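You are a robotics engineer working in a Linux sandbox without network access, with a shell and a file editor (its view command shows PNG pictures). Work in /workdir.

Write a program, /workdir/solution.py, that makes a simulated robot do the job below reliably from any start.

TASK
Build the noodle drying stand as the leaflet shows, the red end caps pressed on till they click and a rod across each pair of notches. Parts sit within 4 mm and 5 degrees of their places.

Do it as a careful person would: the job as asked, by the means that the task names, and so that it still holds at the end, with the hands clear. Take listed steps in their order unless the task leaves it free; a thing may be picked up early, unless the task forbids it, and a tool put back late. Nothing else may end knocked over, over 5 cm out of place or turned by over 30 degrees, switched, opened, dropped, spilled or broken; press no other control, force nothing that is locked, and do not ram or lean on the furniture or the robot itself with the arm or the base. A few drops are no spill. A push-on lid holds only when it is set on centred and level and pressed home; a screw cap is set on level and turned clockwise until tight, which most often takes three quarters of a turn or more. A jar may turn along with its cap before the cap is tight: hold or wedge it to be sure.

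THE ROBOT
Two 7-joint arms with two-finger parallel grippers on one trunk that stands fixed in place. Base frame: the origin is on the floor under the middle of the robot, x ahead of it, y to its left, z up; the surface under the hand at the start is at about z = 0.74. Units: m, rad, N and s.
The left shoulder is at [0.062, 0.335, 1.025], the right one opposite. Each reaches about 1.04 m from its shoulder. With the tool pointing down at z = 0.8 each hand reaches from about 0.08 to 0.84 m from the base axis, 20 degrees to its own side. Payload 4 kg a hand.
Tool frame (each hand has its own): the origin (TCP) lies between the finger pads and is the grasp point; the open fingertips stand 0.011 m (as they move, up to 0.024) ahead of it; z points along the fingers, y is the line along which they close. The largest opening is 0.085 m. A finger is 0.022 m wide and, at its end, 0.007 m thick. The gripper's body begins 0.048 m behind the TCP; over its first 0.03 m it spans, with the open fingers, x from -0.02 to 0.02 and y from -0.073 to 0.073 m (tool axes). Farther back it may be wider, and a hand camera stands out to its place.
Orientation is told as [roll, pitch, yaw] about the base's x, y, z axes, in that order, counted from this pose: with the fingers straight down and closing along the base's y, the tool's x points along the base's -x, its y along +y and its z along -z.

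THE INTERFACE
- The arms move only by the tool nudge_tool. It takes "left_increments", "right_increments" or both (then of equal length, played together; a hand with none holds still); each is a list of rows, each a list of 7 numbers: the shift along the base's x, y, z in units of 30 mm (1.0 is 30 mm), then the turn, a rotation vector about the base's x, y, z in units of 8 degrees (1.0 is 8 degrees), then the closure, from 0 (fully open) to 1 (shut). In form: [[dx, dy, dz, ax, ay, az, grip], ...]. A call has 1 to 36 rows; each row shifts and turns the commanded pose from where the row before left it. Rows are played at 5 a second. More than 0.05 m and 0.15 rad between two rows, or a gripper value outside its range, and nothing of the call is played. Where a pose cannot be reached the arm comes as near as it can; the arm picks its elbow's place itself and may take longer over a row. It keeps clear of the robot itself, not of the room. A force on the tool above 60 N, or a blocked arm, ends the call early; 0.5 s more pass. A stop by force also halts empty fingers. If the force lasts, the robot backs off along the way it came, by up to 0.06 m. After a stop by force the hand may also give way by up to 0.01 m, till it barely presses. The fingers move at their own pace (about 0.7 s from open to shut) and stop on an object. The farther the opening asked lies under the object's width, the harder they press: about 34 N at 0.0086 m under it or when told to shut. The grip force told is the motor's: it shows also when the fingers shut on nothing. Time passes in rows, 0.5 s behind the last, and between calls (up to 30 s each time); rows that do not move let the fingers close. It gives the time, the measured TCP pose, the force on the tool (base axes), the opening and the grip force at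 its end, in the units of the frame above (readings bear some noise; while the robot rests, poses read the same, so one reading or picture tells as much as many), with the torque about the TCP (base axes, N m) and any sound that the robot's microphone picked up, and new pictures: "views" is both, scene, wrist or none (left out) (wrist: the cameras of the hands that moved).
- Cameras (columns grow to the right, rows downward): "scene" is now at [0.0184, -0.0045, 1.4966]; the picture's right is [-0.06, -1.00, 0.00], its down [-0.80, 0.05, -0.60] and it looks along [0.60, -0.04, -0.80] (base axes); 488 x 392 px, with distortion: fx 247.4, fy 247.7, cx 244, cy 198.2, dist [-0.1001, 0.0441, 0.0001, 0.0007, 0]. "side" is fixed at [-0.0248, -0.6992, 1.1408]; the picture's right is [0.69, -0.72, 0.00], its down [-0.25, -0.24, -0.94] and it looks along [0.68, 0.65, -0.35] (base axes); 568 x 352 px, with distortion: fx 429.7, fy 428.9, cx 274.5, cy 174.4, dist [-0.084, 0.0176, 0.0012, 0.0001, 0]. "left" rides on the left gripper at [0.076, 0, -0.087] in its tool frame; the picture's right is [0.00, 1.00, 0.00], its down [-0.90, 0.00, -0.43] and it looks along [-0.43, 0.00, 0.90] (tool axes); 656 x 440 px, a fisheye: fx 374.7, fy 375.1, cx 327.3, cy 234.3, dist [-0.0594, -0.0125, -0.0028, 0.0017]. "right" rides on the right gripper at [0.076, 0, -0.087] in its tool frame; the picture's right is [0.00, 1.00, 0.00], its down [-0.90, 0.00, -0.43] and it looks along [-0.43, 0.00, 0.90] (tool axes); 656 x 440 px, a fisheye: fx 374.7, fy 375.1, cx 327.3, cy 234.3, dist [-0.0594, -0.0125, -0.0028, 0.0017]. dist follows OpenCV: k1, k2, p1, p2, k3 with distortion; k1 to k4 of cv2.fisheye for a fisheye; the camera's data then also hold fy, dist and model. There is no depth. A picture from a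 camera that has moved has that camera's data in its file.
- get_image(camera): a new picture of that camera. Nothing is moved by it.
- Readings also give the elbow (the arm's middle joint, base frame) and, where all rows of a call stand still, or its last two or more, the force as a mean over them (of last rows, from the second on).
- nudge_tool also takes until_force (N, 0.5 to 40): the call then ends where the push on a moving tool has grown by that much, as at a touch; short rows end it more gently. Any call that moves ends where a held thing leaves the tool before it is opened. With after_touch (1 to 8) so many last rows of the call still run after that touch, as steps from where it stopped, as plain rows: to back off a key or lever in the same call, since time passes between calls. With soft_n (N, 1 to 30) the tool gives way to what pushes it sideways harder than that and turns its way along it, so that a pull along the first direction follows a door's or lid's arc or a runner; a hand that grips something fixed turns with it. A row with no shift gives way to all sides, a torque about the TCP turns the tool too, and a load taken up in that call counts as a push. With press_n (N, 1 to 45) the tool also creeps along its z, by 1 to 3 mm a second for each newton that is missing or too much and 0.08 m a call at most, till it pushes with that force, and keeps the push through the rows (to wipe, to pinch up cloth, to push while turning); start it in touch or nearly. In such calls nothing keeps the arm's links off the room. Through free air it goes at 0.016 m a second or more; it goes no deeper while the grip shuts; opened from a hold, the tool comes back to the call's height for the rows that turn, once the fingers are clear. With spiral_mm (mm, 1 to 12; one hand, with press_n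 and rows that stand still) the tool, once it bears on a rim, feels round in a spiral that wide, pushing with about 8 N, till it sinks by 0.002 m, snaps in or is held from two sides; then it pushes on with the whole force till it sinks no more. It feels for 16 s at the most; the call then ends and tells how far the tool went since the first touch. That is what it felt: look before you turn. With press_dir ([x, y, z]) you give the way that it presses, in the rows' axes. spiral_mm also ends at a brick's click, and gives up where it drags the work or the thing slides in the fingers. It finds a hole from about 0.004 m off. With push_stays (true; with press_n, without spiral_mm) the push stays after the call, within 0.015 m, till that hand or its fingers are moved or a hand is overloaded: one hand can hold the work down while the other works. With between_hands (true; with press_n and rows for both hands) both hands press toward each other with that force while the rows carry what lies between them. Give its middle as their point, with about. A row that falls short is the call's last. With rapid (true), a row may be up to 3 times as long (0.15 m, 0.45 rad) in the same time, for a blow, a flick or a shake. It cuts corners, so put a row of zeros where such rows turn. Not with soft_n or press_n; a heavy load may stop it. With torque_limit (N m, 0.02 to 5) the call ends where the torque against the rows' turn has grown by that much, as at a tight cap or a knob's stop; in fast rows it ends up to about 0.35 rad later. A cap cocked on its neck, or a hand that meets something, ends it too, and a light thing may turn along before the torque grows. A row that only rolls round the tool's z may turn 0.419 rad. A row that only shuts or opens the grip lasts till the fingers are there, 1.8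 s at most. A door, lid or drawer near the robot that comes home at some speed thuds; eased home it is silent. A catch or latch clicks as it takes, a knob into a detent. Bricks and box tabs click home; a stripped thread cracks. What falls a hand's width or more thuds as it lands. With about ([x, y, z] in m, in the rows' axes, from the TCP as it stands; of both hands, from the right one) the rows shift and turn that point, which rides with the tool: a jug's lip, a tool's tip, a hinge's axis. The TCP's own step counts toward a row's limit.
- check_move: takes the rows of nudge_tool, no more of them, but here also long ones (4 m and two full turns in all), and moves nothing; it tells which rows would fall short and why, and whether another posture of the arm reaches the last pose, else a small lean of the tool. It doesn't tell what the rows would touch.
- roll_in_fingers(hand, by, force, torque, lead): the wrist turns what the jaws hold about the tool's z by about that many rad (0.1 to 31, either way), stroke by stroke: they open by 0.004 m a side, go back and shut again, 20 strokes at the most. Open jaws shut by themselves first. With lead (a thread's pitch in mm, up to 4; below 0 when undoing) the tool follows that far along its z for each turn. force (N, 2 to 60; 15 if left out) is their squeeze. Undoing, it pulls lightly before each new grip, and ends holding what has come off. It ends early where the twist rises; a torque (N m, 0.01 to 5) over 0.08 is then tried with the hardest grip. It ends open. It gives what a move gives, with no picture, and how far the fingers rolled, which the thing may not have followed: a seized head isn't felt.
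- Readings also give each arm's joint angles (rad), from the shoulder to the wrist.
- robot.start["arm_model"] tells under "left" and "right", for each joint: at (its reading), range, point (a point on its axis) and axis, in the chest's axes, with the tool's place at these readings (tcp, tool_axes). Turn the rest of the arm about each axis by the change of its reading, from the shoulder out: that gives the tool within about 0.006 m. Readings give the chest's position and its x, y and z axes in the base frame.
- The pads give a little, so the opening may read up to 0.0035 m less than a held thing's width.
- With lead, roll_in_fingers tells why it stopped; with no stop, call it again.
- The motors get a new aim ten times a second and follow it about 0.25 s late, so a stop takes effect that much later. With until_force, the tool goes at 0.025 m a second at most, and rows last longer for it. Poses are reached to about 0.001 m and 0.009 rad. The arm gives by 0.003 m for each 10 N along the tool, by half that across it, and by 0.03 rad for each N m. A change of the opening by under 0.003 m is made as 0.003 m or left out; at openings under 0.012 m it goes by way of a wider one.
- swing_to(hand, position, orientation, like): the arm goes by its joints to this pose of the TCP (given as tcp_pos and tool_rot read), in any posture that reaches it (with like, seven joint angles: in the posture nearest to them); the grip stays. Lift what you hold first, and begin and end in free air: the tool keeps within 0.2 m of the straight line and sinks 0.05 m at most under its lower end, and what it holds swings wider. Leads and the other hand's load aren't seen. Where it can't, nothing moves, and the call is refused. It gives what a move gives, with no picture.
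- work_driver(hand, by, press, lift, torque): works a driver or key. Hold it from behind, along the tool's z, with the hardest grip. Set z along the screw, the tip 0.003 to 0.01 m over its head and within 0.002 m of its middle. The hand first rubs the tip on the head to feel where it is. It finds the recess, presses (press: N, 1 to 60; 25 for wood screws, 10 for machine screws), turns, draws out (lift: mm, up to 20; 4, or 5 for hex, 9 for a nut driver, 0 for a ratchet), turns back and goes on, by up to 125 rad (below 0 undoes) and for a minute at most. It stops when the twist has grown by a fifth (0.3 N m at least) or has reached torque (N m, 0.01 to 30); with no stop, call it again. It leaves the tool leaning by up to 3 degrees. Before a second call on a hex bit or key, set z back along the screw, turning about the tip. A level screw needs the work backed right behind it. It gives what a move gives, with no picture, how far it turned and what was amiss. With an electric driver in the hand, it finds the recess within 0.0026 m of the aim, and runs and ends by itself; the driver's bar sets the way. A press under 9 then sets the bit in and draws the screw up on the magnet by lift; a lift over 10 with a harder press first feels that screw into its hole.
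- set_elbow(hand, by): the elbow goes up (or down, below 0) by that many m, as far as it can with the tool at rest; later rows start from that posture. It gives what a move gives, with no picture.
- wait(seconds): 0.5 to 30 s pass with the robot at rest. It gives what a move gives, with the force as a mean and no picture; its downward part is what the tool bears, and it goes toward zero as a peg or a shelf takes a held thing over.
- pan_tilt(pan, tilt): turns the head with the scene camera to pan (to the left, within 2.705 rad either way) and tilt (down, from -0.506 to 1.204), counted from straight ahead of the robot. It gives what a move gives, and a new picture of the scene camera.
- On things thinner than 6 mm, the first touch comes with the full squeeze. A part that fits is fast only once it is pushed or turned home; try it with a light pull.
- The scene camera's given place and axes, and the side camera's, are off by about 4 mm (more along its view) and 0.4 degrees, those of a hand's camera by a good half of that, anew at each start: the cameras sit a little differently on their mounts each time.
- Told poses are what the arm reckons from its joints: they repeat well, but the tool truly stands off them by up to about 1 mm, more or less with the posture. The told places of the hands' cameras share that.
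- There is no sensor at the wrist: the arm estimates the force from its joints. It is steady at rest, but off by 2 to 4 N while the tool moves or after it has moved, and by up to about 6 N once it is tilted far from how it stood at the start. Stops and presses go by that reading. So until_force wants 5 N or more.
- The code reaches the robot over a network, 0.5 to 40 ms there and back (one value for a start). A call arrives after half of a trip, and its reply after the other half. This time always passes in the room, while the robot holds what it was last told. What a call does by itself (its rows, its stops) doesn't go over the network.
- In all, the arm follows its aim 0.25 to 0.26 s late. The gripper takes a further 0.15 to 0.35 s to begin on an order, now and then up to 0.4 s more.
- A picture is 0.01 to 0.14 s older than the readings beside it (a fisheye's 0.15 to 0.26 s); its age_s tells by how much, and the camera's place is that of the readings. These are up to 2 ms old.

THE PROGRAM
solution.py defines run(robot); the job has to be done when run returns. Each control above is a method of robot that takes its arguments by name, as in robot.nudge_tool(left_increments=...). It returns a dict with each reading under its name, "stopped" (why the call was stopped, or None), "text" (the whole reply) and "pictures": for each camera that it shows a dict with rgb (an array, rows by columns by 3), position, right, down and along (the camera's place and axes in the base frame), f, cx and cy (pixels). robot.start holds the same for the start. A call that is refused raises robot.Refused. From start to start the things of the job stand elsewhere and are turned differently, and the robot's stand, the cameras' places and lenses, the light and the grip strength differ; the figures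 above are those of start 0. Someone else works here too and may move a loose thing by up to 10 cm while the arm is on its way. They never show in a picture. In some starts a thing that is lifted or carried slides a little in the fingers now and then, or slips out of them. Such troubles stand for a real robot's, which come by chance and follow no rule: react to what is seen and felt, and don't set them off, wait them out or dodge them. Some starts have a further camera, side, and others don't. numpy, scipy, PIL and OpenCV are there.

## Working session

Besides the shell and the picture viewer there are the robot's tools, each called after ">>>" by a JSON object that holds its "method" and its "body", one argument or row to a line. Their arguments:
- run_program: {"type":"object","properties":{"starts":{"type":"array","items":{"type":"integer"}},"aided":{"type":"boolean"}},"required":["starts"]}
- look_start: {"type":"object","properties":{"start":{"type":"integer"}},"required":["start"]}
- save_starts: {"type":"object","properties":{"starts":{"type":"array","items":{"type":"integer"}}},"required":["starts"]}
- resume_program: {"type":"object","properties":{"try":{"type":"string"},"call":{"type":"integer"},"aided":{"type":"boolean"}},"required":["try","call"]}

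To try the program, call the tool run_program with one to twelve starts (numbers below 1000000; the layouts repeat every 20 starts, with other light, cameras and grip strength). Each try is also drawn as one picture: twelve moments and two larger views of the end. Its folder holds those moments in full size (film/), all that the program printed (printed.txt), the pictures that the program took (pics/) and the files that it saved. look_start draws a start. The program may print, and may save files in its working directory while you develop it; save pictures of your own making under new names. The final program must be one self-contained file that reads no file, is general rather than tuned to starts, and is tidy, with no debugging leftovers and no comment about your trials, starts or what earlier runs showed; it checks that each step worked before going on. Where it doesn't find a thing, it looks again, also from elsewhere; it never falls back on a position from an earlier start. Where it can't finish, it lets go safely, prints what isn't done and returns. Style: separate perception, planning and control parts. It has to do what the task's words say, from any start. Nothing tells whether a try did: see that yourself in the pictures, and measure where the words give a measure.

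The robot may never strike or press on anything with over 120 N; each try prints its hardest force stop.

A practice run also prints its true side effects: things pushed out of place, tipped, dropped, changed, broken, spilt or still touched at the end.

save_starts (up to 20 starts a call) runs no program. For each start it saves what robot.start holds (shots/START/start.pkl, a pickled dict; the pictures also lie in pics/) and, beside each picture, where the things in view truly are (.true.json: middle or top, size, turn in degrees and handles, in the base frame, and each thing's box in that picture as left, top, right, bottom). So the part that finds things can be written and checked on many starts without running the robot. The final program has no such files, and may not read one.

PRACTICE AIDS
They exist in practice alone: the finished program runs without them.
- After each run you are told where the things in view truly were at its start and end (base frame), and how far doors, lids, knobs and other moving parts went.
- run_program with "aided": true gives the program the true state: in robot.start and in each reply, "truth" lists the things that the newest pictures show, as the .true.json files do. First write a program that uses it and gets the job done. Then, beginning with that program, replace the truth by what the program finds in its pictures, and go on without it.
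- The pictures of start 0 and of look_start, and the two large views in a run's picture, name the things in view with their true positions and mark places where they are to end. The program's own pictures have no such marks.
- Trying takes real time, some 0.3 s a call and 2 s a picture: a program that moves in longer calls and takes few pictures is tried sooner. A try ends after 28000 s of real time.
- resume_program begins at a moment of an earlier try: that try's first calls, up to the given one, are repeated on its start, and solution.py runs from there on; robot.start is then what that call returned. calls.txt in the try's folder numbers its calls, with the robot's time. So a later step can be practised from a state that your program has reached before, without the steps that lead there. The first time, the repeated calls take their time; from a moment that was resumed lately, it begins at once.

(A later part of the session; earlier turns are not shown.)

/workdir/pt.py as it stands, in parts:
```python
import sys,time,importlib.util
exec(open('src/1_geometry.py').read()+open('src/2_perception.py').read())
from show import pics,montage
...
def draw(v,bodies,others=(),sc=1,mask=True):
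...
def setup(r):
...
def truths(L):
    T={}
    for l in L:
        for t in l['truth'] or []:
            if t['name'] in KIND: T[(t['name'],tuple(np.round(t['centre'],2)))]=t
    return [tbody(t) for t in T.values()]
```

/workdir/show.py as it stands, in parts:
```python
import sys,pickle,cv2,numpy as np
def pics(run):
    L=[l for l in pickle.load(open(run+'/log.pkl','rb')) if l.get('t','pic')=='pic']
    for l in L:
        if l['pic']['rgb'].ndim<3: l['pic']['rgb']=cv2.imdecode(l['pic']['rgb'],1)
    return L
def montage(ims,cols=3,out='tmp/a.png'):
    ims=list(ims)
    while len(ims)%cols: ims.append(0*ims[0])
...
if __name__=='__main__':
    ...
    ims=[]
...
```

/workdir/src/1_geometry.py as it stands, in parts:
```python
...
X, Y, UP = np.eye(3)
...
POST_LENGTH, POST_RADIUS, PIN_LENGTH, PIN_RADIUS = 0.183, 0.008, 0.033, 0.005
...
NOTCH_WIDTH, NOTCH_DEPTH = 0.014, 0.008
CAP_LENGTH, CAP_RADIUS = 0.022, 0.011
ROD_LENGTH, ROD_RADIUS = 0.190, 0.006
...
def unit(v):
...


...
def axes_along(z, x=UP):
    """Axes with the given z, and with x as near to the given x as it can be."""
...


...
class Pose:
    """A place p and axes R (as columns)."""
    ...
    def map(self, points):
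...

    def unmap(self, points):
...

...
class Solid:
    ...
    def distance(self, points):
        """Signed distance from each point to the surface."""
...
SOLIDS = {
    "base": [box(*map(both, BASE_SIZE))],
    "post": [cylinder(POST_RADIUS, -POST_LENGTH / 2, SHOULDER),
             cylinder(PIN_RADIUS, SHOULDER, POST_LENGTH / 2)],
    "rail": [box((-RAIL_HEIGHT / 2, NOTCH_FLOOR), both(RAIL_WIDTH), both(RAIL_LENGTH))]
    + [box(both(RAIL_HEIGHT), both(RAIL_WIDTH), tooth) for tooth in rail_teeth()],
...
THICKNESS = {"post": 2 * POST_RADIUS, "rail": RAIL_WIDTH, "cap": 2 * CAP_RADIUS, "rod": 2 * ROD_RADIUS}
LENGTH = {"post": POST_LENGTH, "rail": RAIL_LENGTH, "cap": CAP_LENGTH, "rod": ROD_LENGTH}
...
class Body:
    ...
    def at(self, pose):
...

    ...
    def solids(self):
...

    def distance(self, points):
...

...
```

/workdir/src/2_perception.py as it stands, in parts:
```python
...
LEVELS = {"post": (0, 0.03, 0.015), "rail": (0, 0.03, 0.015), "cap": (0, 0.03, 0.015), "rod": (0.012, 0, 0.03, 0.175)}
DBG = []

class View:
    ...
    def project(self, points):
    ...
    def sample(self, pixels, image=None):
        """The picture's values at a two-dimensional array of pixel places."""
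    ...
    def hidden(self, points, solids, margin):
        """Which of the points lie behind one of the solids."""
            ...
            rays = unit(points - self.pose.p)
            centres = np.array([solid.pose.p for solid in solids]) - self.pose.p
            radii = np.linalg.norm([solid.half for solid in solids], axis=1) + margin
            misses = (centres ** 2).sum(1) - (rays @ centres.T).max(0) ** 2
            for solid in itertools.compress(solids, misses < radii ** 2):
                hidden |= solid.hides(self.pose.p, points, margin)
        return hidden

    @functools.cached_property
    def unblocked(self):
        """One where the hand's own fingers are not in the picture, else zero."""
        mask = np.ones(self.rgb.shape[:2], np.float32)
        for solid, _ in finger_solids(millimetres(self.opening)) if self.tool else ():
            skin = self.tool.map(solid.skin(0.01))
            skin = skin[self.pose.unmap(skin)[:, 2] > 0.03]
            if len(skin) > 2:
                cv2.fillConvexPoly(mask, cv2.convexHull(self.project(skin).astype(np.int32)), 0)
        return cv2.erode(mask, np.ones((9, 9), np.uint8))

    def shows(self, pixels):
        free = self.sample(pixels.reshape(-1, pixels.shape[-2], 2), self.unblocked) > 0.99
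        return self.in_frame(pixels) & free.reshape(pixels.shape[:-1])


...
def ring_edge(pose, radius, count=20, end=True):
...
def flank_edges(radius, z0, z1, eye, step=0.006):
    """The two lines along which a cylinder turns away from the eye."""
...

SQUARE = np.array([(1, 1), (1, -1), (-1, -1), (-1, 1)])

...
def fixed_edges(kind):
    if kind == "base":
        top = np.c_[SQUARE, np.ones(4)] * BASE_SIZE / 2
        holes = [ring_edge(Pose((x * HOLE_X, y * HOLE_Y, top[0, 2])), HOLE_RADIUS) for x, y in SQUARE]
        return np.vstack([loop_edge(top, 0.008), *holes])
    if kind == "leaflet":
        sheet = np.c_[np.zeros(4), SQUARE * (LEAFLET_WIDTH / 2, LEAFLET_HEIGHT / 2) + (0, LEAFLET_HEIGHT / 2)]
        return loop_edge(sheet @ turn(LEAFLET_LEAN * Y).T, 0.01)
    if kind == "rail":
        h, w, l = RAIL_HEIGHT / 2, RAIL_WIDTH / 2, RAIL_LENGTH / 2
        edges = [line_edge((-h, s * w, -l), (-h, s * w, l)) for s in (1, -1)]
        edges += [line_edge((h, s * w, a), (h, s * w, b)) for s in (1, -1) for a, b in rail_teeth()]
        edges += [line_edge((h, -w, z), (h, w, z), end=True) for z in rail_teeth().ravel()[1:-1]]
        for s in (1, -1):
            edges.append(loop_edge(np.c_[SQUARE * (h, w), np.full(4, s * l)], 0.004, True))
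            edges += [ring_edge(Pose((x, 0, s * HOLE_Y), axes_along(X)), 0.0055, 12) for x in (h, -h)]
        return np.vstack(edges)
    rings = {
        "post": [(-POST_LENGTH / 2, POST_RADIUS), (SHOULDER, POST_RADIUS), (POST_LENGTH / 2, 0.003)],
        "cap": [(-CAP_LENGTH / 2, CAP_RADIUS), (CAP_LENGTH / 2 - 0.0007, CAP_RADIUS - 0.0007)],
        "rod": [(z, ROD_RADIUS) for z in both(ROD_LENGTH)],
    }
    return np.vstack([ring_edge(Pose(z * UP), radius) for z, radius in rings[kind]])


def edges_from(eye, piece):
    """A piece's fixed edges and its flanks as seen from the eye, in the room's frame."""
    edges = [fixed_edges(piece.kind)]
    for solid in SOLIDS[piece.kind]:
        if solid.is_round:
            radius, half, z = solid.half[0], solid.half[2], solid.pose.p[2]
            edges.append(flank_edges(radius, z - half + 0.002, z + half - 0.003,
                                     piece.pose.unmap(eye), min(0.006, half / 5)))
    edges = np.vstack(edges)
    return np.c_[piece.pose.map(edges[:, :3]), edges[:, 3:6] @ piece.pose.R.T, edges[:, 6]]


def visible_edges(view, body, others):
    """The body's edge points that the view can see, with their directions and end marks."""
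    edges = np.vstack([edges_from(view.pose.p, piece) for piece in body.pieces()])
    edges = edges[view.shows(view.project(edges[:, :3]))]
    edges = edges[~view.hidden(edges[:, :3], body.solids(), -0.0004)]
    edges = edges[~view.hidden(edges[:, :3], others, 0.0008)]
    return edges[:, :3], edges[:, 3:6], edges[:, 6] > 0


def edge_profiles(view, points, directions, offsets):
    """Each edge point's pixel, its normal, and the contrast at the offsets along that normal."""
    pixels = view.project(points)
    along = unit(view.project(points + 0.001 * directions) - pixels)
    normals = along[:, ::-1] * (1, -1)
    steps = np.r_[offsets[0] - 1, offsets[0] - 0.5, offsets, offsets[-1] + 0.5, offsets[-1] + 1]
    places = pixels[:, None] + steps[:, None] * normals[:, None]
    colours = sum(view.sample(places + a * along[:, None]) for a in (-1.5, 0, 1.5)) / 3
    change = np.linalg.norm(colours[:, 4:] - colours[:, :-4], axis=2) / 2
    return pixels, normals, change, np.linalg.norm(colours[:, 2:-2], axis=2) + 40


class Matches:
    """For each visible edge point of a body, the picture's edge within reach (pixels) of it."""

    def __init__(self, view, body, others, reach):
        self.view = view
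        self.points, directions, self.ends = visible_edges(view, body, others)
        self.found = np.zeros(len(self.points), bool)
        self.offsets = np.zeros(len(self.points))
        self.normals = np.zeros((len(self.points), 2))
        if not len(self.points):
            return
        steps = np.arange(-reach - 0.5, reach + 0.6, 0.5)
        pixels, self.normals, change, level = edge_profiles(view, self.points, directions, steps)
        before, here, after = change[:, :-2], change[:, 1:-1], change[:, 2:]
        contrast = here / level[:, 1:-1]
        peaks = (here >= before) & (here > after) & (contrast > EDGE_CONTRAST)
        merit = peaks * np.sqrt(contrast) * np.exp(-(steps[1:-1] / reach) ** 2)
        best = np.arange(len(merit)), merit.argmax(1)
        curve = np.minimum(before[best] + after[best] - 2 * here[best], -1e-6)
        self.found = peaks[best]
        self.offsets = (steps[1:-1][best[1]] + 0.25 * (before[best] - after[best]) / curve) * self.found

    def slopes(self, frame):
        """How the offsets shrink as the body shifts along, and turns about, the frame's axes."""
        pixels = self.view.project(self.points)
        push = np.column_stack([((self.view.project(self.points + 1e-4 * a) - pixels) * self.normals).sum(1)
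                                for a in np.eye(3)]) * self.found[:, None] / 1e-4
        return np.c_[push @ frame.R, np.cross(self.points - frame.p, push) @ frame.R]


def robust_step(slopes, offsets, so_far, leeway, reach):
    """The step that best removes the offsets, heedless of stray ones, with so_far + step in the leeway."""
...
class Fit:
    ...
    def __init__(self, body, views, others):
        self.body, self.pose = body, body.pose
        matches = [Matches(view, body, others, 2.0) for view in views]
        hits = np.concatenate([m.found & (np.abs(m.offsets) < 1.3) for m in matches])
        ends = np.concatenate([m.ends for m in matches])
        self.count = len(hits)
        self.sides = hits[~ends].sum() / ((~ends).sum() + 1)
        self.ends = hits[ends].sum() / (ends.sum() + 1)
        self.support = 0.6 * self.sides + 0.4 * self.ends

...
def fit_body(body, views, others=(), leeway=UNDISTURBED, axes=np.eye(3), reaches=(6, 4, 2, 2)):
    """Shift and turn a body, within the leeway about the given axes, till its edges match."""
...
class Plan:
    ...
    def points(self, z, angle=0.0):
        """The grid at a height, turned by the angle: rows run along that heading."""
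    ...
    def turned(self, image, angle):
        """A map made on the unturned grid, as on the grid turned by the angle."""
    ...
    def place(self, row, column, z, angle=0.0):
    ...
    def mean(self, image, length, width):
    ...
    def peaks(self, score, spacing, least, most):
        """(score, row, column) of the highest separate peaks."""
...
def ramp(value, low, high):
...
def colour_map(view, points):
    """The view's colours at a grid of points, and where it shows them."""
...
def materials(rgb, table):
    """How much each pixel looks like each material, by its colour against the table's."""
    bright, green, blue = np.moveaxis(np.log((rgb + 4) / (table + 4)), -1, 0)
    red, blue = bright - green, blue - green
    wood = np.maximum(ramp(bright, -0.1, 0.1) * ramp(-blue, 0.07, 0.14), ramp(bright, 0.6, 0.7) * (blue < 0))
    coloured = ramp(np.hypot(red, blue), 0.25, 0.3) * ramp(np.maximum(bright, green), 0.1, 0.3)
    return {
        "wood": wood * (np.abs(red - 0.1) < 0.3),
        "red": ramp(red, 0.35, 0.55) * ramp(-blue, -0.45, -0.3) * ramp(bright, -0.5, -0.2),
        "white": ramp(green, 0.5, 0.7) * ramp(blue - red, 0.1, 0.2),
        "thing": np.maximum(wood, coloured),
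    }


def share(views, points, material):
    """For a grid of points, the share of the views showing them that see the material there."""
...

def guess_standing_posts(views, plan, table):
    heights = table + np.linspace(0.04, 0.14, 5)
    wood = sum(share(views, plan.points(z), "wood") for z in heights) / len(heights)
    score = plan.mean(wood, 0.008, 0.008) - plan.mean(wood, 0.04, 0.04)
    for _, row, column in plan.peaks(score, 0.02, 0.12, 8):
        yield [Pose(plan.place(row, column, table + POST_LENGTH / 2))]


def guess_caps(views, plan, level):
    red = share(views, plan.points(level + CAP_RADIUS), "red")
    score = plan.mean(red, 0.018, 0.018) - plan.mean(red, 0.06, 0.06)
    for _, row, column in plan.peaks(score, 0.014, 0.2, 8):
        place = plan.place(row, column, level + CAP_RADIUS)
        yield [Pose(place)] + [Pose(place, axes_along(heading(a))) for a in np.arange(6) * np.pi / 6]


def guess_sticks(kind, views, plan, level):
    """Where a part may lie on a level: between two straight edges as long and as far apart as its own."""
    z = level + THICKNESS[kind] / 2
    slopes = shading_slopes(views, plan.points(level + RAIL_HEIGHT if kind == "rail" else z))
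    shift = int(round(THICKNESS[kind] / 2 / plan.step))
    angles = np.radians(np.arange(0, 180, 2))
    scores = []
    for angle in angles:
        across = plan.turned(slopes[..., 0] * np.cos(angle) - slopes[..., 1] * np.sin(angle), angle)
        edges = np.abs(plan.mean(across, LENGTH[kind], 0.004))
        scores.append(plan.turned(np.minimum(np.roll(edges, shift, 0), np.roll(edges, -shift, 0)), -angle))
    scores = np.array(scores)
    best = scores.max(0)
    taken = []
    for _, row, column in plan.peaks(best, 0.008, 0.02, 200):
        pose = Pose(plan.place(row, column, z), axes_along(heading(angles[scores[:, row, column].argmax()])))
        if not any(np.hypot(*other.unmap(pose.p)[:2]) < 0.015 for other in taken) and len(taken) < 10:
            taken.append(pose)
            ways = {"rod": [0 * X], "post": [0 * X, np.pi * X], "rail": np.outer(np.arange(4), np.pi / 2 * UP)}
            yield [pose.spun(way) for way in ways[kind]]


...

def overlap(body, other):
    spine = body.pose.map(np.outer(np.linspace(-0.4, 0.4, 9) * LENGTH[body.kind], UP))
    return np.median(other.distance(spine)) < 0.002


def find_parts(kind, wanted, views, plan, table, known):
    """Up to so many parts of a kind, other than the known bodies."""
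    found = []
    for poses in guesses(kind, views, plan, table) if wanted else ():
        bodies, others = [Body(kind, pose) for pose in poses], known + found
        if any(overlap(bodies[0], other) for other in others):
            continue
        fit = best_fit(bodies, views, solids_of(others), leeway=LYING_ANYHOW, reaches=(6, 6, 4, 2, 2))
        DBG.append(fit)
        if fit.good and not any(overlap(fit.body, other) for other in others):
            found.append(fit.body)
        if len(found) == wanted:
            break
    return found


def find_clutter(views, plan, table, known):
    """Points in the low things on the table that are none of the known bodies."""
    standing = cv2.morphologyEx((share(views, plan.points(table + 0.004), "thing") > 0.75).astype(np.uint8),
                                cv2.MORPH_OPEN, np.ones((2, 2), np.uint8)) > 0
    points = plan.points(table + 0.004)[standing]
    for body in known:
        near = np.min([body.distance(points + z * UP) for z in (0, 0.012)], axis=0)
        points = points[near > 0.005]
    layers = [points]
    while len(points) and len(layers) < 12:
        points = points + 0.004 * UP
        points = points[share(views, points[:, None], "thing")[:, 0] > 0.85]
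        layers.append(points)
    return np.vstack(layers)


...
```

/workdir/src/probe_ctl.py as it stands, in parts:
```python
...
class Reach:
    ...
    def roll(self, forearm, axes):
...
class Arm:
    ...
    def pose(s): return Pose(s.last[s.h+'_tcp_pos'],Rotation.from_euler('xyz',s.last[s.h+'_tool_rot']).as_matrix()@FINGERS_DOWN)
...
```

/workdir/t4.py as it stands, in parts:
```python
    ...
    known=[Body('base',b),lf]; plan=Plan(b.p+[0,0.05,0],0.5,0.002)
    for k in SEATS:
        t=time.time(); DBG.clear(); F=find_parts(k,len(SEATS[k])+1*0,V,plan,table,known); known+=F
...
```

View /workdir/tmp/a.png

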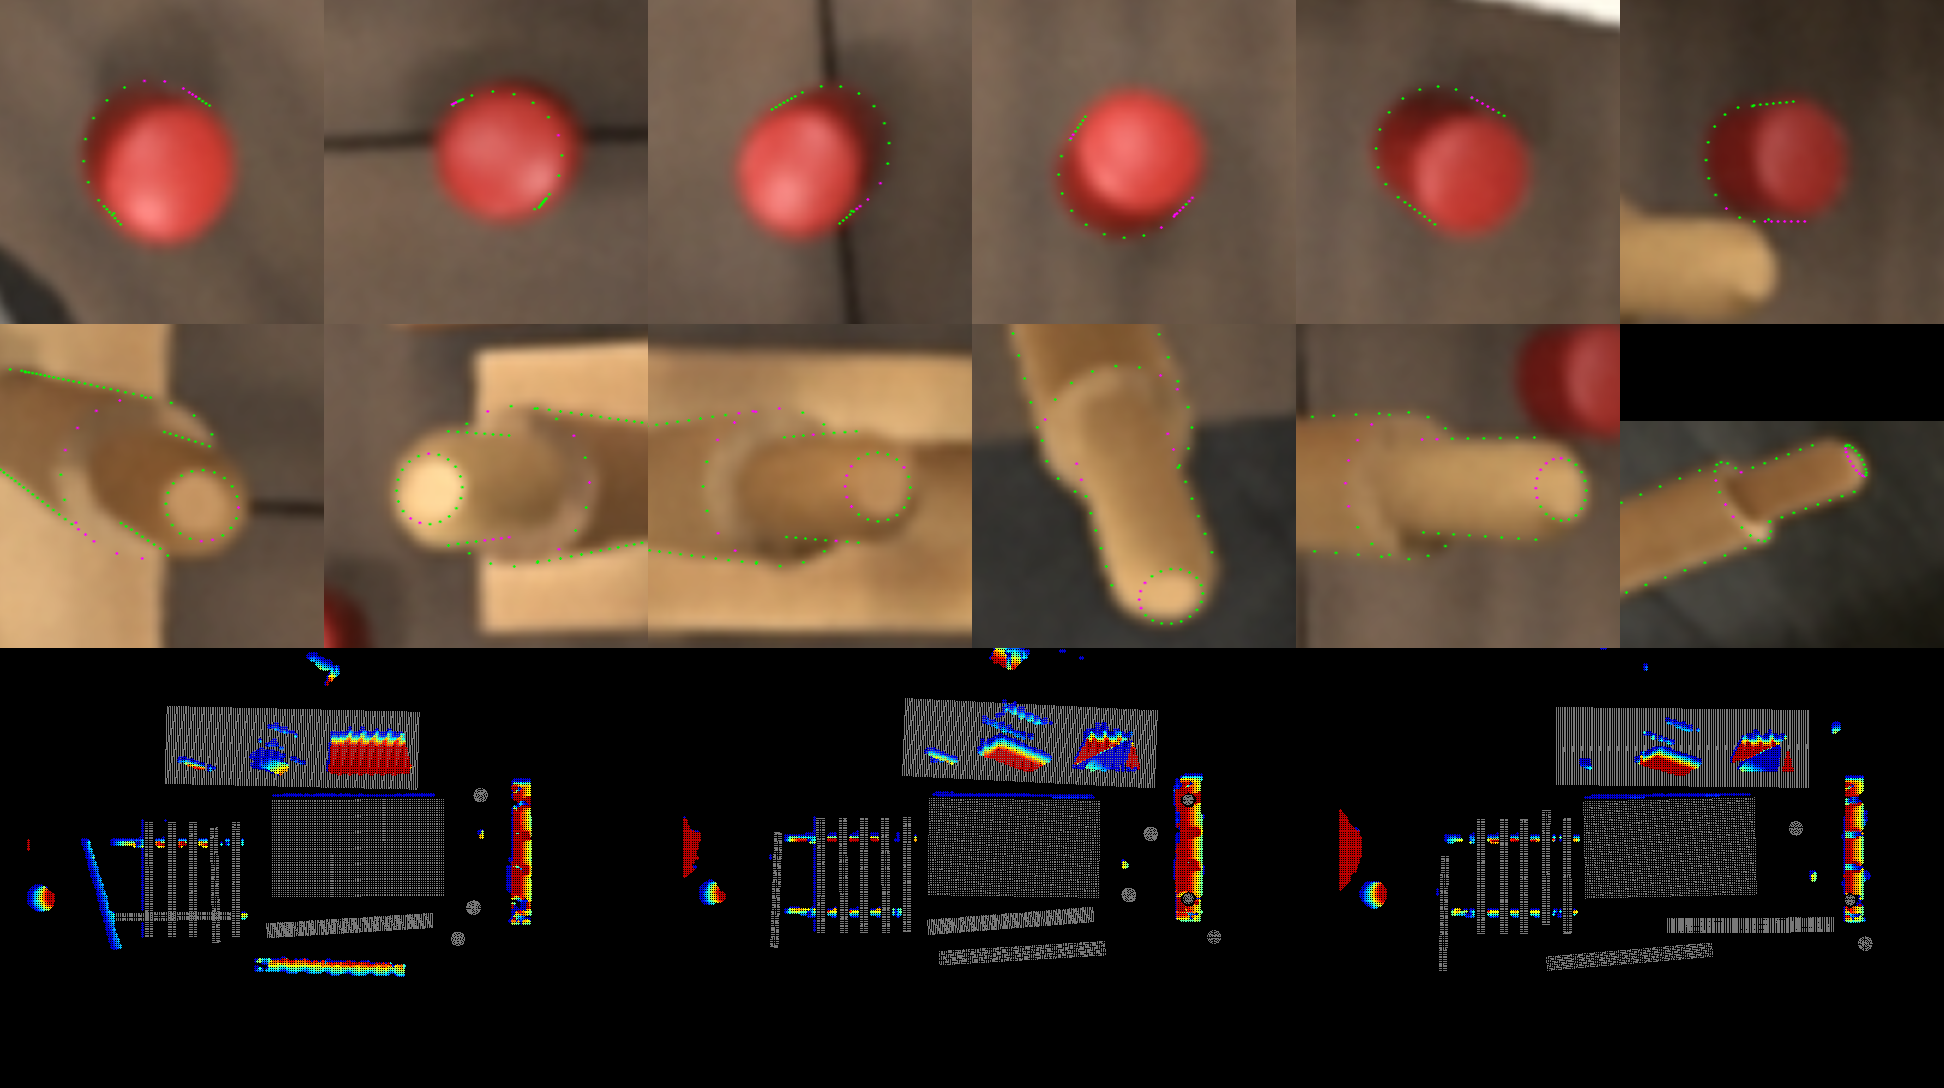

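```bash
cd /workdir; cat > t3.py <<'EOF'
exec(open('pt.py').read())
for r in (2,6,8,11,15):
    L,o=setup(f'runs/012_start{r}'); B=truths(L)
    for h,(V,b,T,x) in o.items():
        s=f'{r} {h[0]}'
        rods=[q for q in B if q.kind=='rod']; rk=sorted([q.pose.p for q in rods if q.pose.p[2]>0.753],key=lambda p:p[1]); c=np.median(rk,0)
        for k in ('rod','bar','post','rail'):
            C=[]
            for v in V:
                if k=='bar': pts=np.array([(c[0]+d,p[1]+0.018,0.755) for p in rk[:-1] for d in (-0.06,0.06)])
                else: pts=np.vstack([q.pose.map(np.outer(np.linspace(-.3,.3,9)*LENGTH[k],UP)) for q in B if q.kind==k])
                cc,sh=colour_map(v,pts[None]); C.append(cc[sh])
            C=np.log((np.vstack(C)+4)/(T+4)); C=np.c_[C[:,0],C[:,0]-C[:,1],C[:,2]-C[:,1]]
            s+=f' {k} '+''.join(str(np.round(np.percentile(C[:,i],[20,50,80])*100).astype(int)) for i in range(3))
        print(s)
EOF
python t3.py
```

```text
2 l rod [ 97 104 109][-9 -7 -5][-15 -12  -9] bar [83 89 94][0 3 5][-22 -19 -12] post [38 49 56][12 13 18][-38 -31 -30] rail [40 63 76][14 16 18][-25 -21 -16]
2 r rod [ 85  92 101][-8 -6 -5][-16 -13 -10] bar [74 84 93][-1  2  3][-21 -20 -11] post [27 43 53][10 13 18][-39 -32 -29] rail [42 65 81][13 15 18][-30 -24 -18]
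6 l rod [ 93  98 104][-7 -5 -4][-15 -13 -11] bar [71 90 98][-7  3  4][-19 -18   2] post [23 38 49][12 14 18][-38 -32 -30] rail [44 62 80][13 15 18][-28 -21 -16]
6 r rod [ 84  96 105][-6 -5 -3][-17 -15 -12] bar [ 76  96 103][-4  4  4][-22 -20  -1] post [21 33 44][11 13 18][-38 -32 -29] rail [38 64 79][14 15 19][-30 -23 -17]
8 l rod [ 94  98 105][-12  -7  -5][-13 -11  -8] bar [77 88 96][-3  4  5][-19 -18  -3] post [16 31 37][14 15 20][-39 -33 -31] rail [41 66 78][13 15 19][-28 -20 -14]
8 r rod [ 87  94 101][-6 -5 -3][-15 -13 -11] bar [68 83 89][2 5 6][-22 -20 -13] post [15 27 38][13 16 20][-40 -34 -31] rail [40 62 76][14 16 20][-30 -25 -17]
11 l rod [ 96 105 113][-7 -5 -4][-14 -12  -9] bar [64 87 97][-1  3  5][-20 -19  -5] post [28 44 55][11 14 18][-39 -33 -29] rail [29 56 69][15 17 20][-31 -24 -17]
11 r rod [ 81  92 100][-7 -6 -5][-15 -13 -10] bar [47 73 84][-2  3  5][-21 -19  -4] post [25 41 54][10 13 18][-39 -32 -29] rail [27 54 72][15 16 19][-32 -25 -18]
15 l rod [86 92 96][-12  -8  -6][-14 -12  -9] bar [69 82 88][-5  2  3][-18 -17  -4] post [24 36 46][12 15 18][-38 -33 -31] rail [42 65 76][11 13 16][-28 -21 -14]
15 r rod [84 88 93][-13 -10  -7][-13 -10  -7] bar [62 82 89][-2  2  3][-19 -18  -9] post [19 33 42][11 14 18][-37 -32 -29] rail [40 61 74][11 13 17][-28 -22 -14]
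```

```bash
cd /workdir; python - <<'EOF'
p=open('src/2_perception.py').read()
def rep(a,b,n=1):
    global p
    assert p.count(a)>=1,a
    p=p.replace(a,b)
def between(a,b,new):
    global p
    i=p.index(a); j=p.index(b,i); p=p[:i]+new+p[j:]
rep("(CAP_LENGTH / 2 - 0.0007, CAP_RADIUS - 0.0007)","(CAP_LENGTH / 2 - 0.0002, CAP_RADIUS - 0.0003)")
between("        matches = [Matches(view, body, others, 2.0) for view in views]","        self.count = len(hits)",
'''        matches = [Matches(view, body, others, 3.0) for view in views]
        hits = np.concatenate([m.hits() for m in matches])
        ends = np.concatenate([m.ends for m in matches])
''')
rep('''    def slopes(self, frame):''','''    def hits(self):
        """Which points have their edge close by, once the whole picture is shifted to suit them."""
        normals = self.normals * self.found[:, None]
        shift = robust_step(normals, self.offsets, np.zeros(2), np.full(2, 0.7), 3.0)
        return self.found & (np.abs(self.offsets - normals @ shift) < 1.2)

    def slopes(self, frame):''')
between('''        "wood": wood *''','''        "red"''','''        "brown": wood * ramp(red, 0.05, 0.1) * (red < 0.35),
        "pale": ramp(bright, 0.4, 0.6) * ramp(-red, 0.0, 0.03) * ramp(-blue, 0.01, 0.05),
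''')
between("def guess_standing_posts","def guess_caps",'''def guess_standing_posts(views, plan, table):
    """Where a post may stand: at every height, brown between two edges as far apart as its own."""
    feet = plan.points(table)
    likely = share(views, feet + 0.14 * UP, "brown") > 0.2
    feet = feet[likely][:30000, None]
    total = count = 0
    for view, z in itertools.product(views if len(feet) else (), np.linspace(0.04, 0.14, 5)):
        aside = POST_RADIUS * unit(np.cross(UP, feet - view.pose.p))
        pixels = [view.project(feet + z * UP + s * aside) for s in (0, 1, -1)]
        flanks = np.minimum(*(view.sample(p, view.materials["edge"]) for p in pixels[1:]))
        shown = view.shows(pixels[0])
        total, count = total + shown * flanks * view.sample(pixels[0], view.materials["brown"]), count + shown
    score = np.zeros(likely.shape, np.float32)
    score.flat[np.flatnonzero(likely)[:30000]] = total / np.maximum(count, 10)
    for _, row, column in plan.peaks(score, 0.02, 0.08, 8):
        yield [Pose(plan.place(row, column, table + POST_LENGTH / 2))]


''')
rep('''    return {
        "brown"''','''    slopes = np.linalg.norm([np.gradient(c) for c in np.moveaxis(np.log(rgb + 30), -1, 0)], axis=(0, 1))
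    return {
        "edge": ramp(cv2.dilate(slopes, np.ones((3, 3))), 0.02, 0.12),
        "brown"''')
rep('''    shift = int(round(THICKNESS[kind] / 2 / plan.step))
''','''    colour = share(views, plan.points(z), MATERIAL[kind])
    shift = int(round(THICKNESS[kind] / 2 / plan.step))
''')
rep('''        scores.append(plan.turned(np.minimum(np.roll(edges, shift, 0), np.roll(edges, -shift, 0)), -angle))
''','''        inside = ramp(plan.mean(plan.turned(colour, angle), LENGTH[kind], 0.006), 0.3, 1)
        scores.append(plan.turned(inside * np.minimum(np.roll(edges, shift, 0), np.roll(edges, -shift, 0)), -angle))
''')
rep("plan.peaks(best, 0.008, 0.02, 200)","plan.peaks(best, 0.008, 0.008, 200)")
rep('''        if fit.good and not any''','''        if fit.good and has_its_colour(fit.body, views) and not any''')
between("def overlap","def find_parts",'''def spine(body):
    return body.pose.map(np.outer(np.linspace(-0.4, 0.4, 9) * LENGTH[body.kind], UP))


def overlap(body, other):
    return np.median(other.distance(spine(body))) < 0.002


def has_its_colour(body, views):
    return share(views, spine(body)[None], MATERIAL[body.kind]).mean() > 0.35


''')
rep("DBG = []","MATERIAL = {\"post\": \"brown\", \"rail\": \"brown\", \"cap\": \"red\", \"rod\": \"pale\"}\nDBG = []")
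rep("len(layers) < 12","len(layers) < 8"); rep("[:, 0] > 0.85]","[:, 0] > 0.95]")
open('src/2_perception.py','w').write(p)
EOF
sed -i 's/for k in SEATS:/for k in ("rail","post","cap","rod"):/' t4.py; python t4.py 8 2 15 6 11 | cut -c1-420
```

```text
8 setup 1.2
 leaflet [ 0.103  0.112 -0.015] [ 0.002  0.    -0.023] 0.69 0.1s
 rail 2 1.7s | 0.99 0.85 [-1 -1 -1] 1° | 0.90 0.83 [-2  0 -1] 1°
 post 4 0.6s | 0.92 0.70 [0 1 1] 0° | 0.88 0.65 [0 1 1] 0° | 0.56 0.45 far 2° | 0.89 0.71 [0 1 1] 0° | 0.87 0.63 [0 1 1] 0°
 cap 1 3.1s | 0.63 0.76 [-1  1 -1] 4° | 0.69 0.69 [ 0  1 -1] 2° | 0.56 0.67 far 1° | 0.76 0.67 [0 0 2] 2° | 0.33 0.40 [ 1 -2 16] 84° | 0.49 0.29 far 88° | 0.37 0.31 far 84° | 0.51 0.36 [ 5  7 16] 9° | 0.00 0.00 far 0° | 0.00 0.00 far 0° | 0.56 0.75 [-1  1 -1] 4° | 0.61 0.63 [0 3 1] 11° | 0.58 0.66 far 1°
 rod 6 1.5s | 0.90 0.82 [-1  0 -1] 1° | 0.93 0.82 [ 0  0 -1] 0° | 0.86 0.85 [-1  1 -3] 0° | 0.83 0.87 [-1  1 -2] 0° | 0.95 0.84 [-1  0 -1] 0° | 0.80 0.81 [-2  2 -1] 2°
 clutter 14331 0.1s
2 setup 1.2
 leaflet [ 0.111 -0.022 -0.015] [-0.004  0.001 -0.049] 0.75 0.1s
 rail 2 1.4s | 0.92 0.78 [-1 -1  0] 0° | 0.99 0.79 [ 1 -2  1] 0°
 post 3 4.1s | 0.91 0.64 [0 0 0] 0° | 0.90 0.60 [0 1 0] 0° | 0.84 0.56 [0 1 0] 0° | 0.85 0.52 [0 1 1] 0° | 0.42 0.48 far 4° | 0.41 0.23 far 2° | 0.25 0.15 far 2° | 0.26 0.18 far 5° | 0.63 0.20 far 89° | 0.33 0.58 far 89° | 0.34 0.54 far 85° | 0.10 0.43 far 79° | 0.30 0.48 far 90° | 0.34 0.23 far 85° | 0.25 0.21 far 89° | 0.27 0.12 far 83°
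 cap 2 3.7s | 0.87 0.79 [ 1  0 -2] 1° | 0.57 0.73 [0 0 0] 0° | 0.53 0.71 [ 0  0 -1] 1° | 0.86 0.71 far 0° | 0.27 0.06 far 89° | 0.37 0.37 far 87° | 0.41 0.26 [ 2  1 15] 84° | 0.60 0.35 far 88° | 0.56 0.43 far 80° | 0.48 0.67 far 86° | 0.00 0.00 far 0° | 0.27 0.00 far 90° | 0.33 0.36 far 86° | 0.56 0.70 [ 0  0 -1] 1° | 0.56 0.72 [0 0 0] 0° | 0.82 0.61 far 1°
 rod 6 1.2s | 0.93 0.70 [ 0 -2  0] 0° | 0.90 0.63 [ 0 -2  0] 1° | 0.89 0.69 [ 0 -2 -1] 0° | 0.87 0.66 [ 0 -2  0] 1° | 0.84 0.67 [-1 -2  0] 0° | 0.74 0.80 [-2 -2 -2] 2°
 clutter 15743 0.1s
15 setup 0.9
 leaflet [ 0.103 -0.024 -0.015] [-0.004  0.    -0.011] 0.74 0.1s
 rail 2 1.4s | 0.90 0.84 [ 0 -1 -1] 0° | 0.99 0.88 [ 0 -1 -2] 0°
 post 4 0.5s | 0.91 0.67 [1 0 1] 0° | 0.86 0.57 [1 0 2] 0° | 0.86 0.61 [1 0 2] 0° | 0.81 0.59 [1 0 2] 0°
 cap 3 3.0s | 0.72 0.90 [ 1 -1 -3] 3° | 0.88 0.78 [ 1 -1  0] 1° | 0.68 0.67 [ 1 -1 -2] 1° | 0.82 0.72 far 1° | 0.71 0.35 [-3 -3  3] 86° | 0.36 0.23 [ 0 -4 15] 90° | 0.41 0.49 far 9° | 0.64 0.30 far 3° | 0.35 0.38 far 88° | 0.81 0.25 [-5  0  4] 88° | 0.29 0.32 [0 0 4] 89° | 0.64 0.69 [ 1  0 -1] 2° | 0.69 0.48 far 82° | 0.55 0.42 far 83°
 rod 6 1.2s | 0.93 0.80 [ 1 -1  1] 0° | 0.88 0.75 [ 2 -1  0] 1° | 0.91 0.81 [2 0 0] 0° | 0.86 0.77 [ 2 -1  0] 0° | 0.76 0.81 [ 1 -1  0] 0° | 0.75 0.89 [ 0 -1 -1] 1°
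 clutter 13256 0.1s
6 setup 1.0
 leaflet [ 0.115  0.009 -0.015] [-0.003  0.    -0.035] 0.81 0.1s
 rail 2 1.6s | 1.00 0.87 [ 1  0 -1] 1° | 0.98 0.81 [ 0  0 -1] 0°
 post 4 0.6s | 0.85 0.57 [1 0 0] 0° | 0.84 0.55 [1 0 0] 0° | 0.85 0.55 [1 0 0] 0° | 0.91 0.60 [1 1 0] 0°
 cap 1 3.4s | 0.71 0.66 [ 0  0 -1] 1° | 0.55 0.67 [1 1 0] 2° | 0.68 0.71 [ 0  0 -1] 2° | 0.91 0.70 far 3° | 0.39 0.27 far 86° | 0.34 0.30 far 86° | 0.46 0.31 far 89° | 0.39 0.26 far 89° | 0.64 0.38 far 4° | 0.73 0.66 [ 0  0 -1] 2° | 0.55 0.66 [1 1 0] 2° | 0.73 0.27 far 87° | 0.66 0.70 [ 0  0 -1] 2° | 0.55 0.57 far 1°
 rod 6 1.3s | 0.83 0.87 [ 1  0 -1] 1° | 0.86 0.82 [ 1  0 -1] 0° | 0.75 0.77 [ 1  0 -1] 1° | 0.75 0.83 [ 1  0 -1] 1° | 0.74 0.81 [ 1  1 -1] 0° | 0.68 0.82 [ 1  1 -2] 0°
 clutter 16238 0.1s
11 setup 1.0
 leaflet [ 0.113 -0.003 -0.015] [-0.003  0.    -0.02 ] 0.81 0.1s
 rail 2 1.6s | 0.76 0.88 [-1  0 -2] 0° | 1.00 0.87 [ 0  0 -2] 0°
 post 3 4.7s | 0.89 0.67 [0 0 0] 0° | 0.84 0.54 [ 0 -1 -2] 0° | 0.82 0.57 [1 0 0] 0° | 0.85 0.55 [1 0 0] 0° | 0.65 0.47 far 3° | 0.46 0.47 far 0° | 0.26 0.16 far 1° | 0.29 0.37 far 3° | 0.70 0.38 far 89° | 0.43 0.36 far 88° | 0.31 0.48 far 85° | 0.34 0.38 far 87° | 0.33 0.43 far 86° | 0.16 0.39 far 82° | 0.09 0.24 far 82° | 0.41 0.44 far 82° | 0.40 0.58 far 89° | 0.34 0.47 far 90° | 0.27 0.30 far 89° | 0.32 0.41 far 
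 cap 2 3.7s | 0.70 0.77 [ 1  0 -3] 1° | 0.57 0.70 [ 0  0 -2] 1° | 0.65 0.69 far 2° | 0.78 0.69 [1 0 0] 3° | 0.52 0.43 far 8° | 0.41 0.22 far 88° | 0.47 0.33 far 76° | 0.40 0.25 far 85° | 0.64 0.41 far 87° | 0.00 0.00 far 0° | 0.62 0.34 [ 0  2 11] 2° | 0.83 0.55 [-1  3 -1] 11° | 0.64 0.69 far 2° | 0.90 0.41 [ 1 -1  0] 90° | 0.66 0.52 far 84° | 0.00 0.00 far 0°
 rod 6 1.2s | 0.93 0.87 [ 0  0 -1] 0° | 0.89 0.87 [ 0  0 -1] 0° | 0.83 0.85 [ 0  0 -2] 0° | 0.86 0.86 [-1  0 -1] 0° | 0.90 0.81 [ 0  0 -2] 0° | 0.87 0.90 [-1  1 -2] 1°
 clutter 18300 0.1s
```

```bash
cd /workdir; cat > t5.py <<'EOF'
exec(open('pt.py').read())
ims=[]
def crop(v,b,p,sc=6,w=46):
    im=draw(v,[b],sc=sc,mask=False); u=((v.project(p)+.5)*sc).astype(int); im=cv2.copyMakeBorder(im,400,400,400,400,0); return im[u[1]+400-w*3:u[1]+400+w*3,u[0]+400-w*3:u[0]+400+w*3]
for r in (6,8):
    L,o=setup(f'runs/012_start{r}'); B=truths(L); V=o['right'][0]
    k='cap'; n=6
    c=[(np.linalg.norm(v.pose.p-b.pose.p),i,j) for i,v in enumerate(V) for j,b in enumerate(B) if b.kind==k and v.shows(v.project(b.pose.map([[0,0,0],[0,0,LENGTH[k]/2]]))).all()]
    for _,i,j in sorted(c)[:2*n:2]:
        f=fit_body(B[j],[V[i]]); m=Matches(V[i],f.body,(),3.0); u=V[i].project(m.points); out=np.sign(((u-V[i].project(f.pose.p))*m.normals).sum(1))*m.offsets
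        z=f.pose.unmap(m.points)[:,2]
        print(i,round(f.sides,2),round(f.ends,2),'flank',np.round(out[~m.ends],1),'top %.1f'%np.median(out[m.ends&(z>0)]),'bot %.1f'%np.median(out[m.ends&(z<0)])); ims.append(crop(V[i],f.body,f.pose.p))
montage(ims,6)
EOF
python t5.py | cut -c1-150
```

```text
9 0.93 0.56 flank [-0.4 -0.4 -0.3 -0.2 -0.3 -0.3 -0.4 -1.  -0.9 -0.8 -0.7 -0.8 -0.9 -0.8] top -1.0 bot 0.0
9 0.47 0.5 flank [-2.  -2.2  0.   0.   0.   0.   0.  -0.6 -0.4 -0.3 -0.2 -0.1 -0.1 -0. ] top -0.2 bot -0.8
2 0.8 0.69 flank [-0.1 -0.1 -0.1 -0.2 -0.5 -0.8 -0.8 -0.5 -0.5 -0.2 -0.9 -1.9 -1.5 -0.7] top -1.0 bot -0.2
8 0.67 0.52 flank [-1.3 -1.3 -1.2 -1.1 -1.  -1.  -1.  -1.3 -1.  -0.9 -0.8 -0.7 -0.6 -0.6] top -0.7 bot -0.3
9 0.27 0.64 flank [-0.  -0.  -0.  -0.  -2.5 -2.  -1.5 -0.  -2.5 -2.3 -1.8 -1.8 -1.6 -1.7] top -1.1 bot 0.0
3 0.8 0.69 flank [-0.4 -0.5 -0.5 -0.5 -2.3 -1.6 -1.1 -0.5 -0.6 -0.5 -0.3 -0.2 -0.1 -0.2] top -0.7 bot -0.1
9 0.93 0.58 flank [-0.7 -0.6 -0.5 -0.5 -0.3 -0.2 -0.1 -0.3 -0.3 -0.4 -0.5 -0.5 -0.6 -0.6] top 0.0 bot 0.0
2 0.2 0.62 flank [-2.1 -1.7 -1.5 -1.1 -0.9 -0.7 -0.4 -0.  -3.2 -3.  -2.2 -1.9 -1.7 -1.5] top -1.0 bot 0.1
8 0.47 0.72 flank [-3.  -2.7 -2.1 -1.9 -1.6 -1.5 -1.4 -0.6 -0.8 -0.4 -0.2 -0.3 -0.1 -0.2] top -0.8 bot -0.0
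3 0.6 0.62 flank [-0.5 -0.3 -0.3 -0.4 -2.8 -2.4 -2.  -0.5 -0.6 -0.6 -1.1 -1.9 -1.4 -1.2] top -1.3 bot -0.2
7 0.33 0.59 flank [-0.6 -0.7 -0.7 -0.  -3.1 -2.8 -2.4  0.1  0.1 -2.5 -2.1 -1.8 -1.4 -1.1] top -1.4 bot -0.1
6 0.87 0.66 flank [-0.3 -0.1 -0.1 -0.1 -0.1 -0.5 -2.2 -0.   0.1  0.1  0.  -0.1 -0.2 -0.5] top -1.3 bot -0.1
```

View /workdir/tmp/a.png

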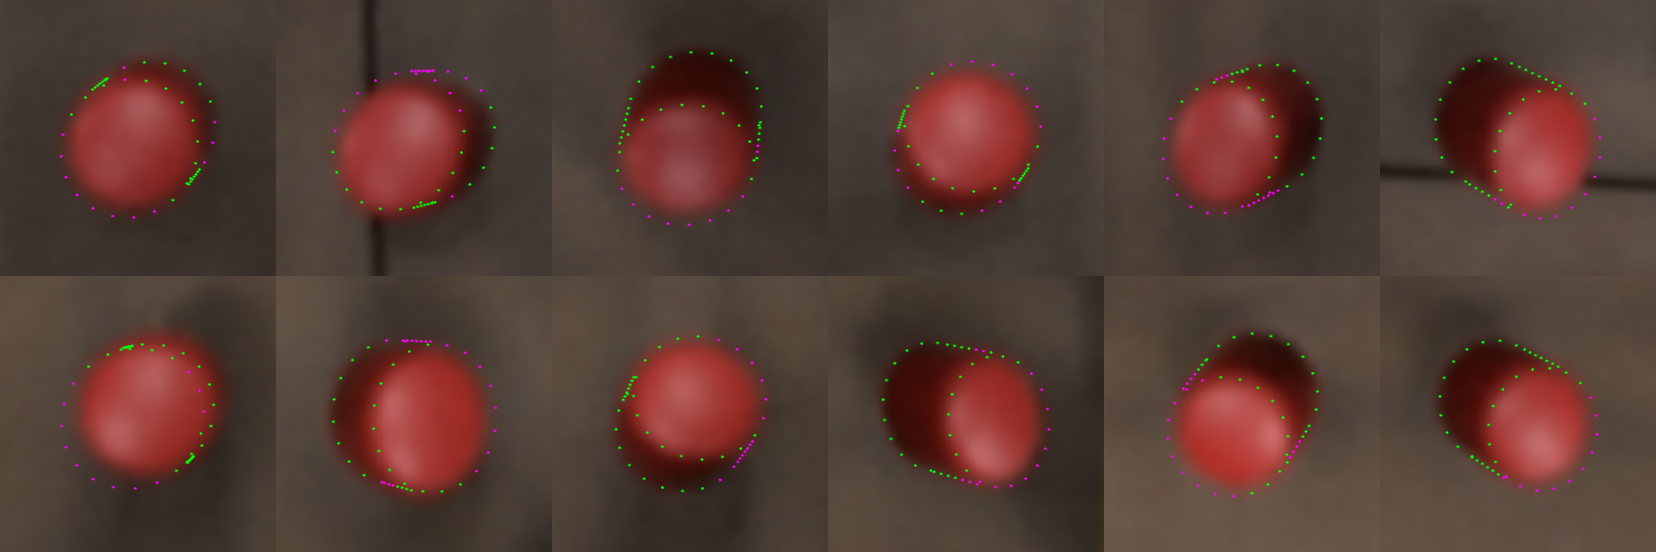

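```bash
cd /workdir; cat > ed.py <<'EOF'
class Ed:
    def __init__(s,f): s.f=f; s.p=open(f).read()
    def rep(s,a,b):
        assert s.p.count(a)==1,(s.p.count(a),a)
        s.p=s.p.replace(a,b); return s
    def between(s,a,b,new):
        assert s.p.count(a)==1,(s.p.count(a),a)
        i=s.p.index(a); j=s.p.index(b,i) if b else len(s.p); s.p=s.p[:i]+new+s.p[j:]; return s
    def save(s): open(s.f,'w').write(s.p)
EOF
python - <<'EOF'
from ed import Ed
Ed('src/1_geometry.py').rep("CAP_LENGTH, CAP_RADIUS = 0.022, 0.011","CAP_LENGTH, CAP_RADIUS, CAP_ROUNDING = 0.022, 0.011, 0.005").save()
e=Ed('src/2_perception.py')
e.rep(", (CAP_LENGTH / 2 - 0.0002, CAP_RADIUS - 0.0003)]","]")
e.rep('''SQUARE = np''','''def dome_edge(eye):
    """The outline of a cap's rounded end, as seen from the eye."""
    middle = (CAP_LENGTH / 2 - CAP_ROUNDING) * UP
    ring = ring_edge(Pose(R=axes_along(eye - middle)), 1.0, 28)
    ring = ring[ring[:, 2] > 0.05]
    points = middle + (CAP_RADIUS - CAP_ROUNDING) * unit(ring[:, :3] * (1, 1, 0)) + CAP_ROUNDING * ring[:, :3]
    return np.c_[points, ring[:, 3:]]


SQUARE = np''')
e.between('''    edges = [fixed_edges(piece.kind)]''','''    edges = np.vstack(edges)
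    return np.c_[piece''','''    edges, eye = [fixed_edges(piece.kind)], piece.pose.unmap(eye)
    if piece.kind == "cap":
        edges += [dome_edge(eye), flank_edges(CAP_RADIUS, -0.010, CAP_LENGTH / 2 - CAP_ROUNDING, eye, 0.002)]
    elif piece.kind in ("post", "rod"):
        for solid in SOLIDS[piece.kind]:
            z0, z1 = solid.pose.p[2] - solid.half[2], solid.pose.p[2] + solid.half[2]
            edges.append(flank_edges(solid.half[0], z0 + 0.002, z1 - 0.003, eye, min(0.006, (z1 - z0) / 10)))
''')
e.rep('''    edges = edges[~view.hidden(edges[:, :3], body.solids(), -0.0004)]
''','''    if body.kind == "cap":
        eye, local = body.pose.unmap(view.pose.p), body.pose.unmap(edges[:, :3])
        behind = ((local - eye)[:, :2] * local[:, :2]).sum(1) * (eye[2] + CAP_LENGTH / 2) > 0
        edges = edges[~(behind & (local[:, 2] < 0.0001 - CAP_LENGTH / 2))]
    else:
        edges = edges[~view.hidden(edges[:, :3], body.solids(), -0.0004)]
''')
e.rep('''def edge_profiles(view, points, directions, offsets):
    """Each edge point's pixel, its normal, and the contrast at the offsets along that normal."""''','''def edge_profiles(view, points, directions, offsets, red):
    """Each edge point's normal in the picture, and the change and level of colour along it.

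    With red, only a change at which the red material ends counts.
    """''')
e.rep('''    return pixels, normals, change,''','''    if red:
        sides = [view.sample(places[:, 2:-2] + a * normals[:, None], view.materials["red"]) for a in (-3, 3)]
        change = change * ramp(np.abs(sides[0] - sides[1]), 0.3, 0.6)
    return normals, change,''')
e.rep("pixels, self.normals, change, level = edge_profiles(view, self.points, directions, steps)","self.normals, change, level = edge_profiles(view, self.points, directions, steps, body.kind == \"cap\")")
e.rep("ramp(bright, -0.5, -0.2),","ramp(bright, -1.0, -0.7),")
e.save()
EOF
cat > t6.py <<'EOF'
exec(open('pt.py').read())
D=[]
for r in (6,8,11,15):
    L,o=setup(f'runs/012_start{r}'); V=o['right'][0]; z=o['right'][1].p[2]-0.004
    D+=[(b.at(Pose([*b.pose.p[:2],z])),v) for b in truths(L) if b.kind=='cap' for v in V if v.shows(v.project(b.pose.p[None])).all() and np.linalg.norm(v.pose.p-b.pose.p)<0.42]
for CAP_ROUNDING in (0.002,0.003,0.004,0.005,0.006,0.007):
    S=[];O=[[],[],[]]
    for b,v in D:
        f=fit_body(b,[v]); m=Matches(v,f.body,(),3.0); u=v.project(m.points); out=np.sign(((u-v.project(f.pose.p))*m.normals).sum(1))*m.offsets; z=f.pose.unmap(m.points)[:,2]
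        S.append((f.sides,f.ends,*(f.pose.p-b.pose.p)[:2]*1e3))
        for l,s in zip(O,(~m.ends,m.ends&(z>0),m.ends&(z<0))): l+=list(out[s&m.found])
    print(CAP_ROUNDING,len(S),np.round(np.mean(S,0),2),np.round(np.std(S,0),2),[np.round(np.percentile(l,[20,50,80]),1) for l in O])
EOF
python t6.py
```

```text
0.002 54 [0.65 0.65 0.51 0.08] [0.22 0.13 1.25 1.19] [array([-1.8, -0.5, -0.1]), array([-1.1, -0.3, -0. ]), array([-1.5, -1.1, -0.3])]
0.003 54 [ 0.65  0.77  0.39 -0.06] [0.21 0.17 1.11 1.  ] [array([-1.8, -0.5, -0.1]), array([-0.9, -0.4, -0.1]), array([-1.1, -0.8, -0.2])]
0.004 54 [ 0.63  0.81  0.3  -0.12] [0.22 0.17 1.   0.87] [array([-1.8, -0.5, -0.1]), array([-0.9, -0.4, -0.1]), array([-0.8, -0.5, -0.2])]
0.005 54 [ 0.62  0.83  0.2  -0.09] [0.25 0.17 0.95 0.87] [array([-1.8, -0.4, -0.1]), array([-0.7, -0.3, -0.1]), array([-0.6, -0.4, -0.1])]
0.006 54 [ 0.63  0.83  0.16 -0.12] [0.23 0.16 0.93 0.86] [array([-1.8, -0.4, -0.1]), array([-0.6, -0.2, -0. ]), array([-0.5, -0.2, -0.1])]
0.007 54 [ 0.63  0.84  0.12 -0.14] [0.25 0.16 0.91 0.88] [array([-1.8, -0.5, -0.2]), array([-0.4, -0.1,  0.1]), array([-0.5, -0.1,  0.1])]
```

```bash
cd /workdir; python - <<'EOF'
from ed import Ed
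e=Ed('src/2_perception.py')
e.between('def edge_profiles','class Matches','''def edge_profiles(view, image, points, directions, offsets):
    """Each edge point's normal in the picture, and the image's change and level along that normal."""
    pixels = view.project(points)
    along = unit(view.project(points + 0.001 * directions) - pixels)
    normals = along[:, ::-1] * (1, -1)
    steps = np.r_[offsets[0] - 1, offsets[0] - 0.5, offsets, offsets[-1] + 0.5, offsets[-1] + 1]
    places = pixels[:, None] + steps[:, None] * normals[:, None]
    colours = sum(view.sample(places + a * along[:, None], image) for a in (-1.5, 0, 1.5)) / 3
    change = np.linalg.norm(colours[:, 4:] - colours[:, :-4], axis=2) / 2
    return normals, change, np.linalg.norm(colours[:, 2:-2], axis=2) + 40


''')
e.rep('''        self.normals, change, level = edge_profiles(view, self.points, directions, steps, body.kind == "cap")''','''        image = view.redness if body.kind == "cap" else view.rgb
        self.normals, change, level = edge_profiles(view, image, self.points, directions, steps)''')
e.rep('''    @functools.cached_property
    def unblocked''','''    @functools.cached_property
    def redness(self):
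        """A picture in which a cap's outline shows but its shading does not."""
        red, green = self.rgb[..., 0], self.rgb[..., 1]
        return np.dstack([200 * np.clip((red - green) / (red + green + 20), 0, 0.5), np.full_like(red, 100)])

    @functools.cached_property
    def unblocked''')
e.save()
EOF
python t6.py
```

```text
0.002 54 [ 0.93  0.82  0.18 -0.12] [0.08 0.14 0.86 0.78] [array([-0.4,  0. ,  0.2]), array([-0.2, -0.1,  0. ]), array([-1.5, -1. , -0.5])]
0.003 54 [ 0.93  0.89  0.1  -0.21] [0.07 0.1  0.74 0.66] [array([-0.3,  0.1,  0.2]), array([-0.3, -0.1,  0. ]), array([-1.2, -0.8, -0.3])]
0.004 54 [ 0.92  0.92  0.03 -0.26] [0.07 0.08 0.7  0.7 ] [array([-0.3,  0.1,  0.3]), array([-0.3, -0.1,  0.1]), array([-0.9, -0.5, -0.2])]
0.005 54 [ 0.93  0.93 -0.03 -0.28] [0.07 0.07 0.73 0.82] [array([-0.3,  0.1,  0.3]), array([-0.2, -0.1,  0.1]), array([-0.7, -0.4, -0.1])]
0.006 54 [ 0.92  0.93 -0.09 -0.31] [0.07 0.07 0.77 0.95] [array([-0.2,  0.2,  0.3]), array([-0.1, -0. ,  0.2]), array([-0.6, -0.2,  0.1])]
0.007 54 [ 0.91  0.94 -0.15 -0.36] [0.06 0.07 0.83 1.1 ] [array([-0.2,  0.2,  0.4]), array([-0.1,  0.1,  0.2]), array([-0.5, -0.1,  0.2])]
```

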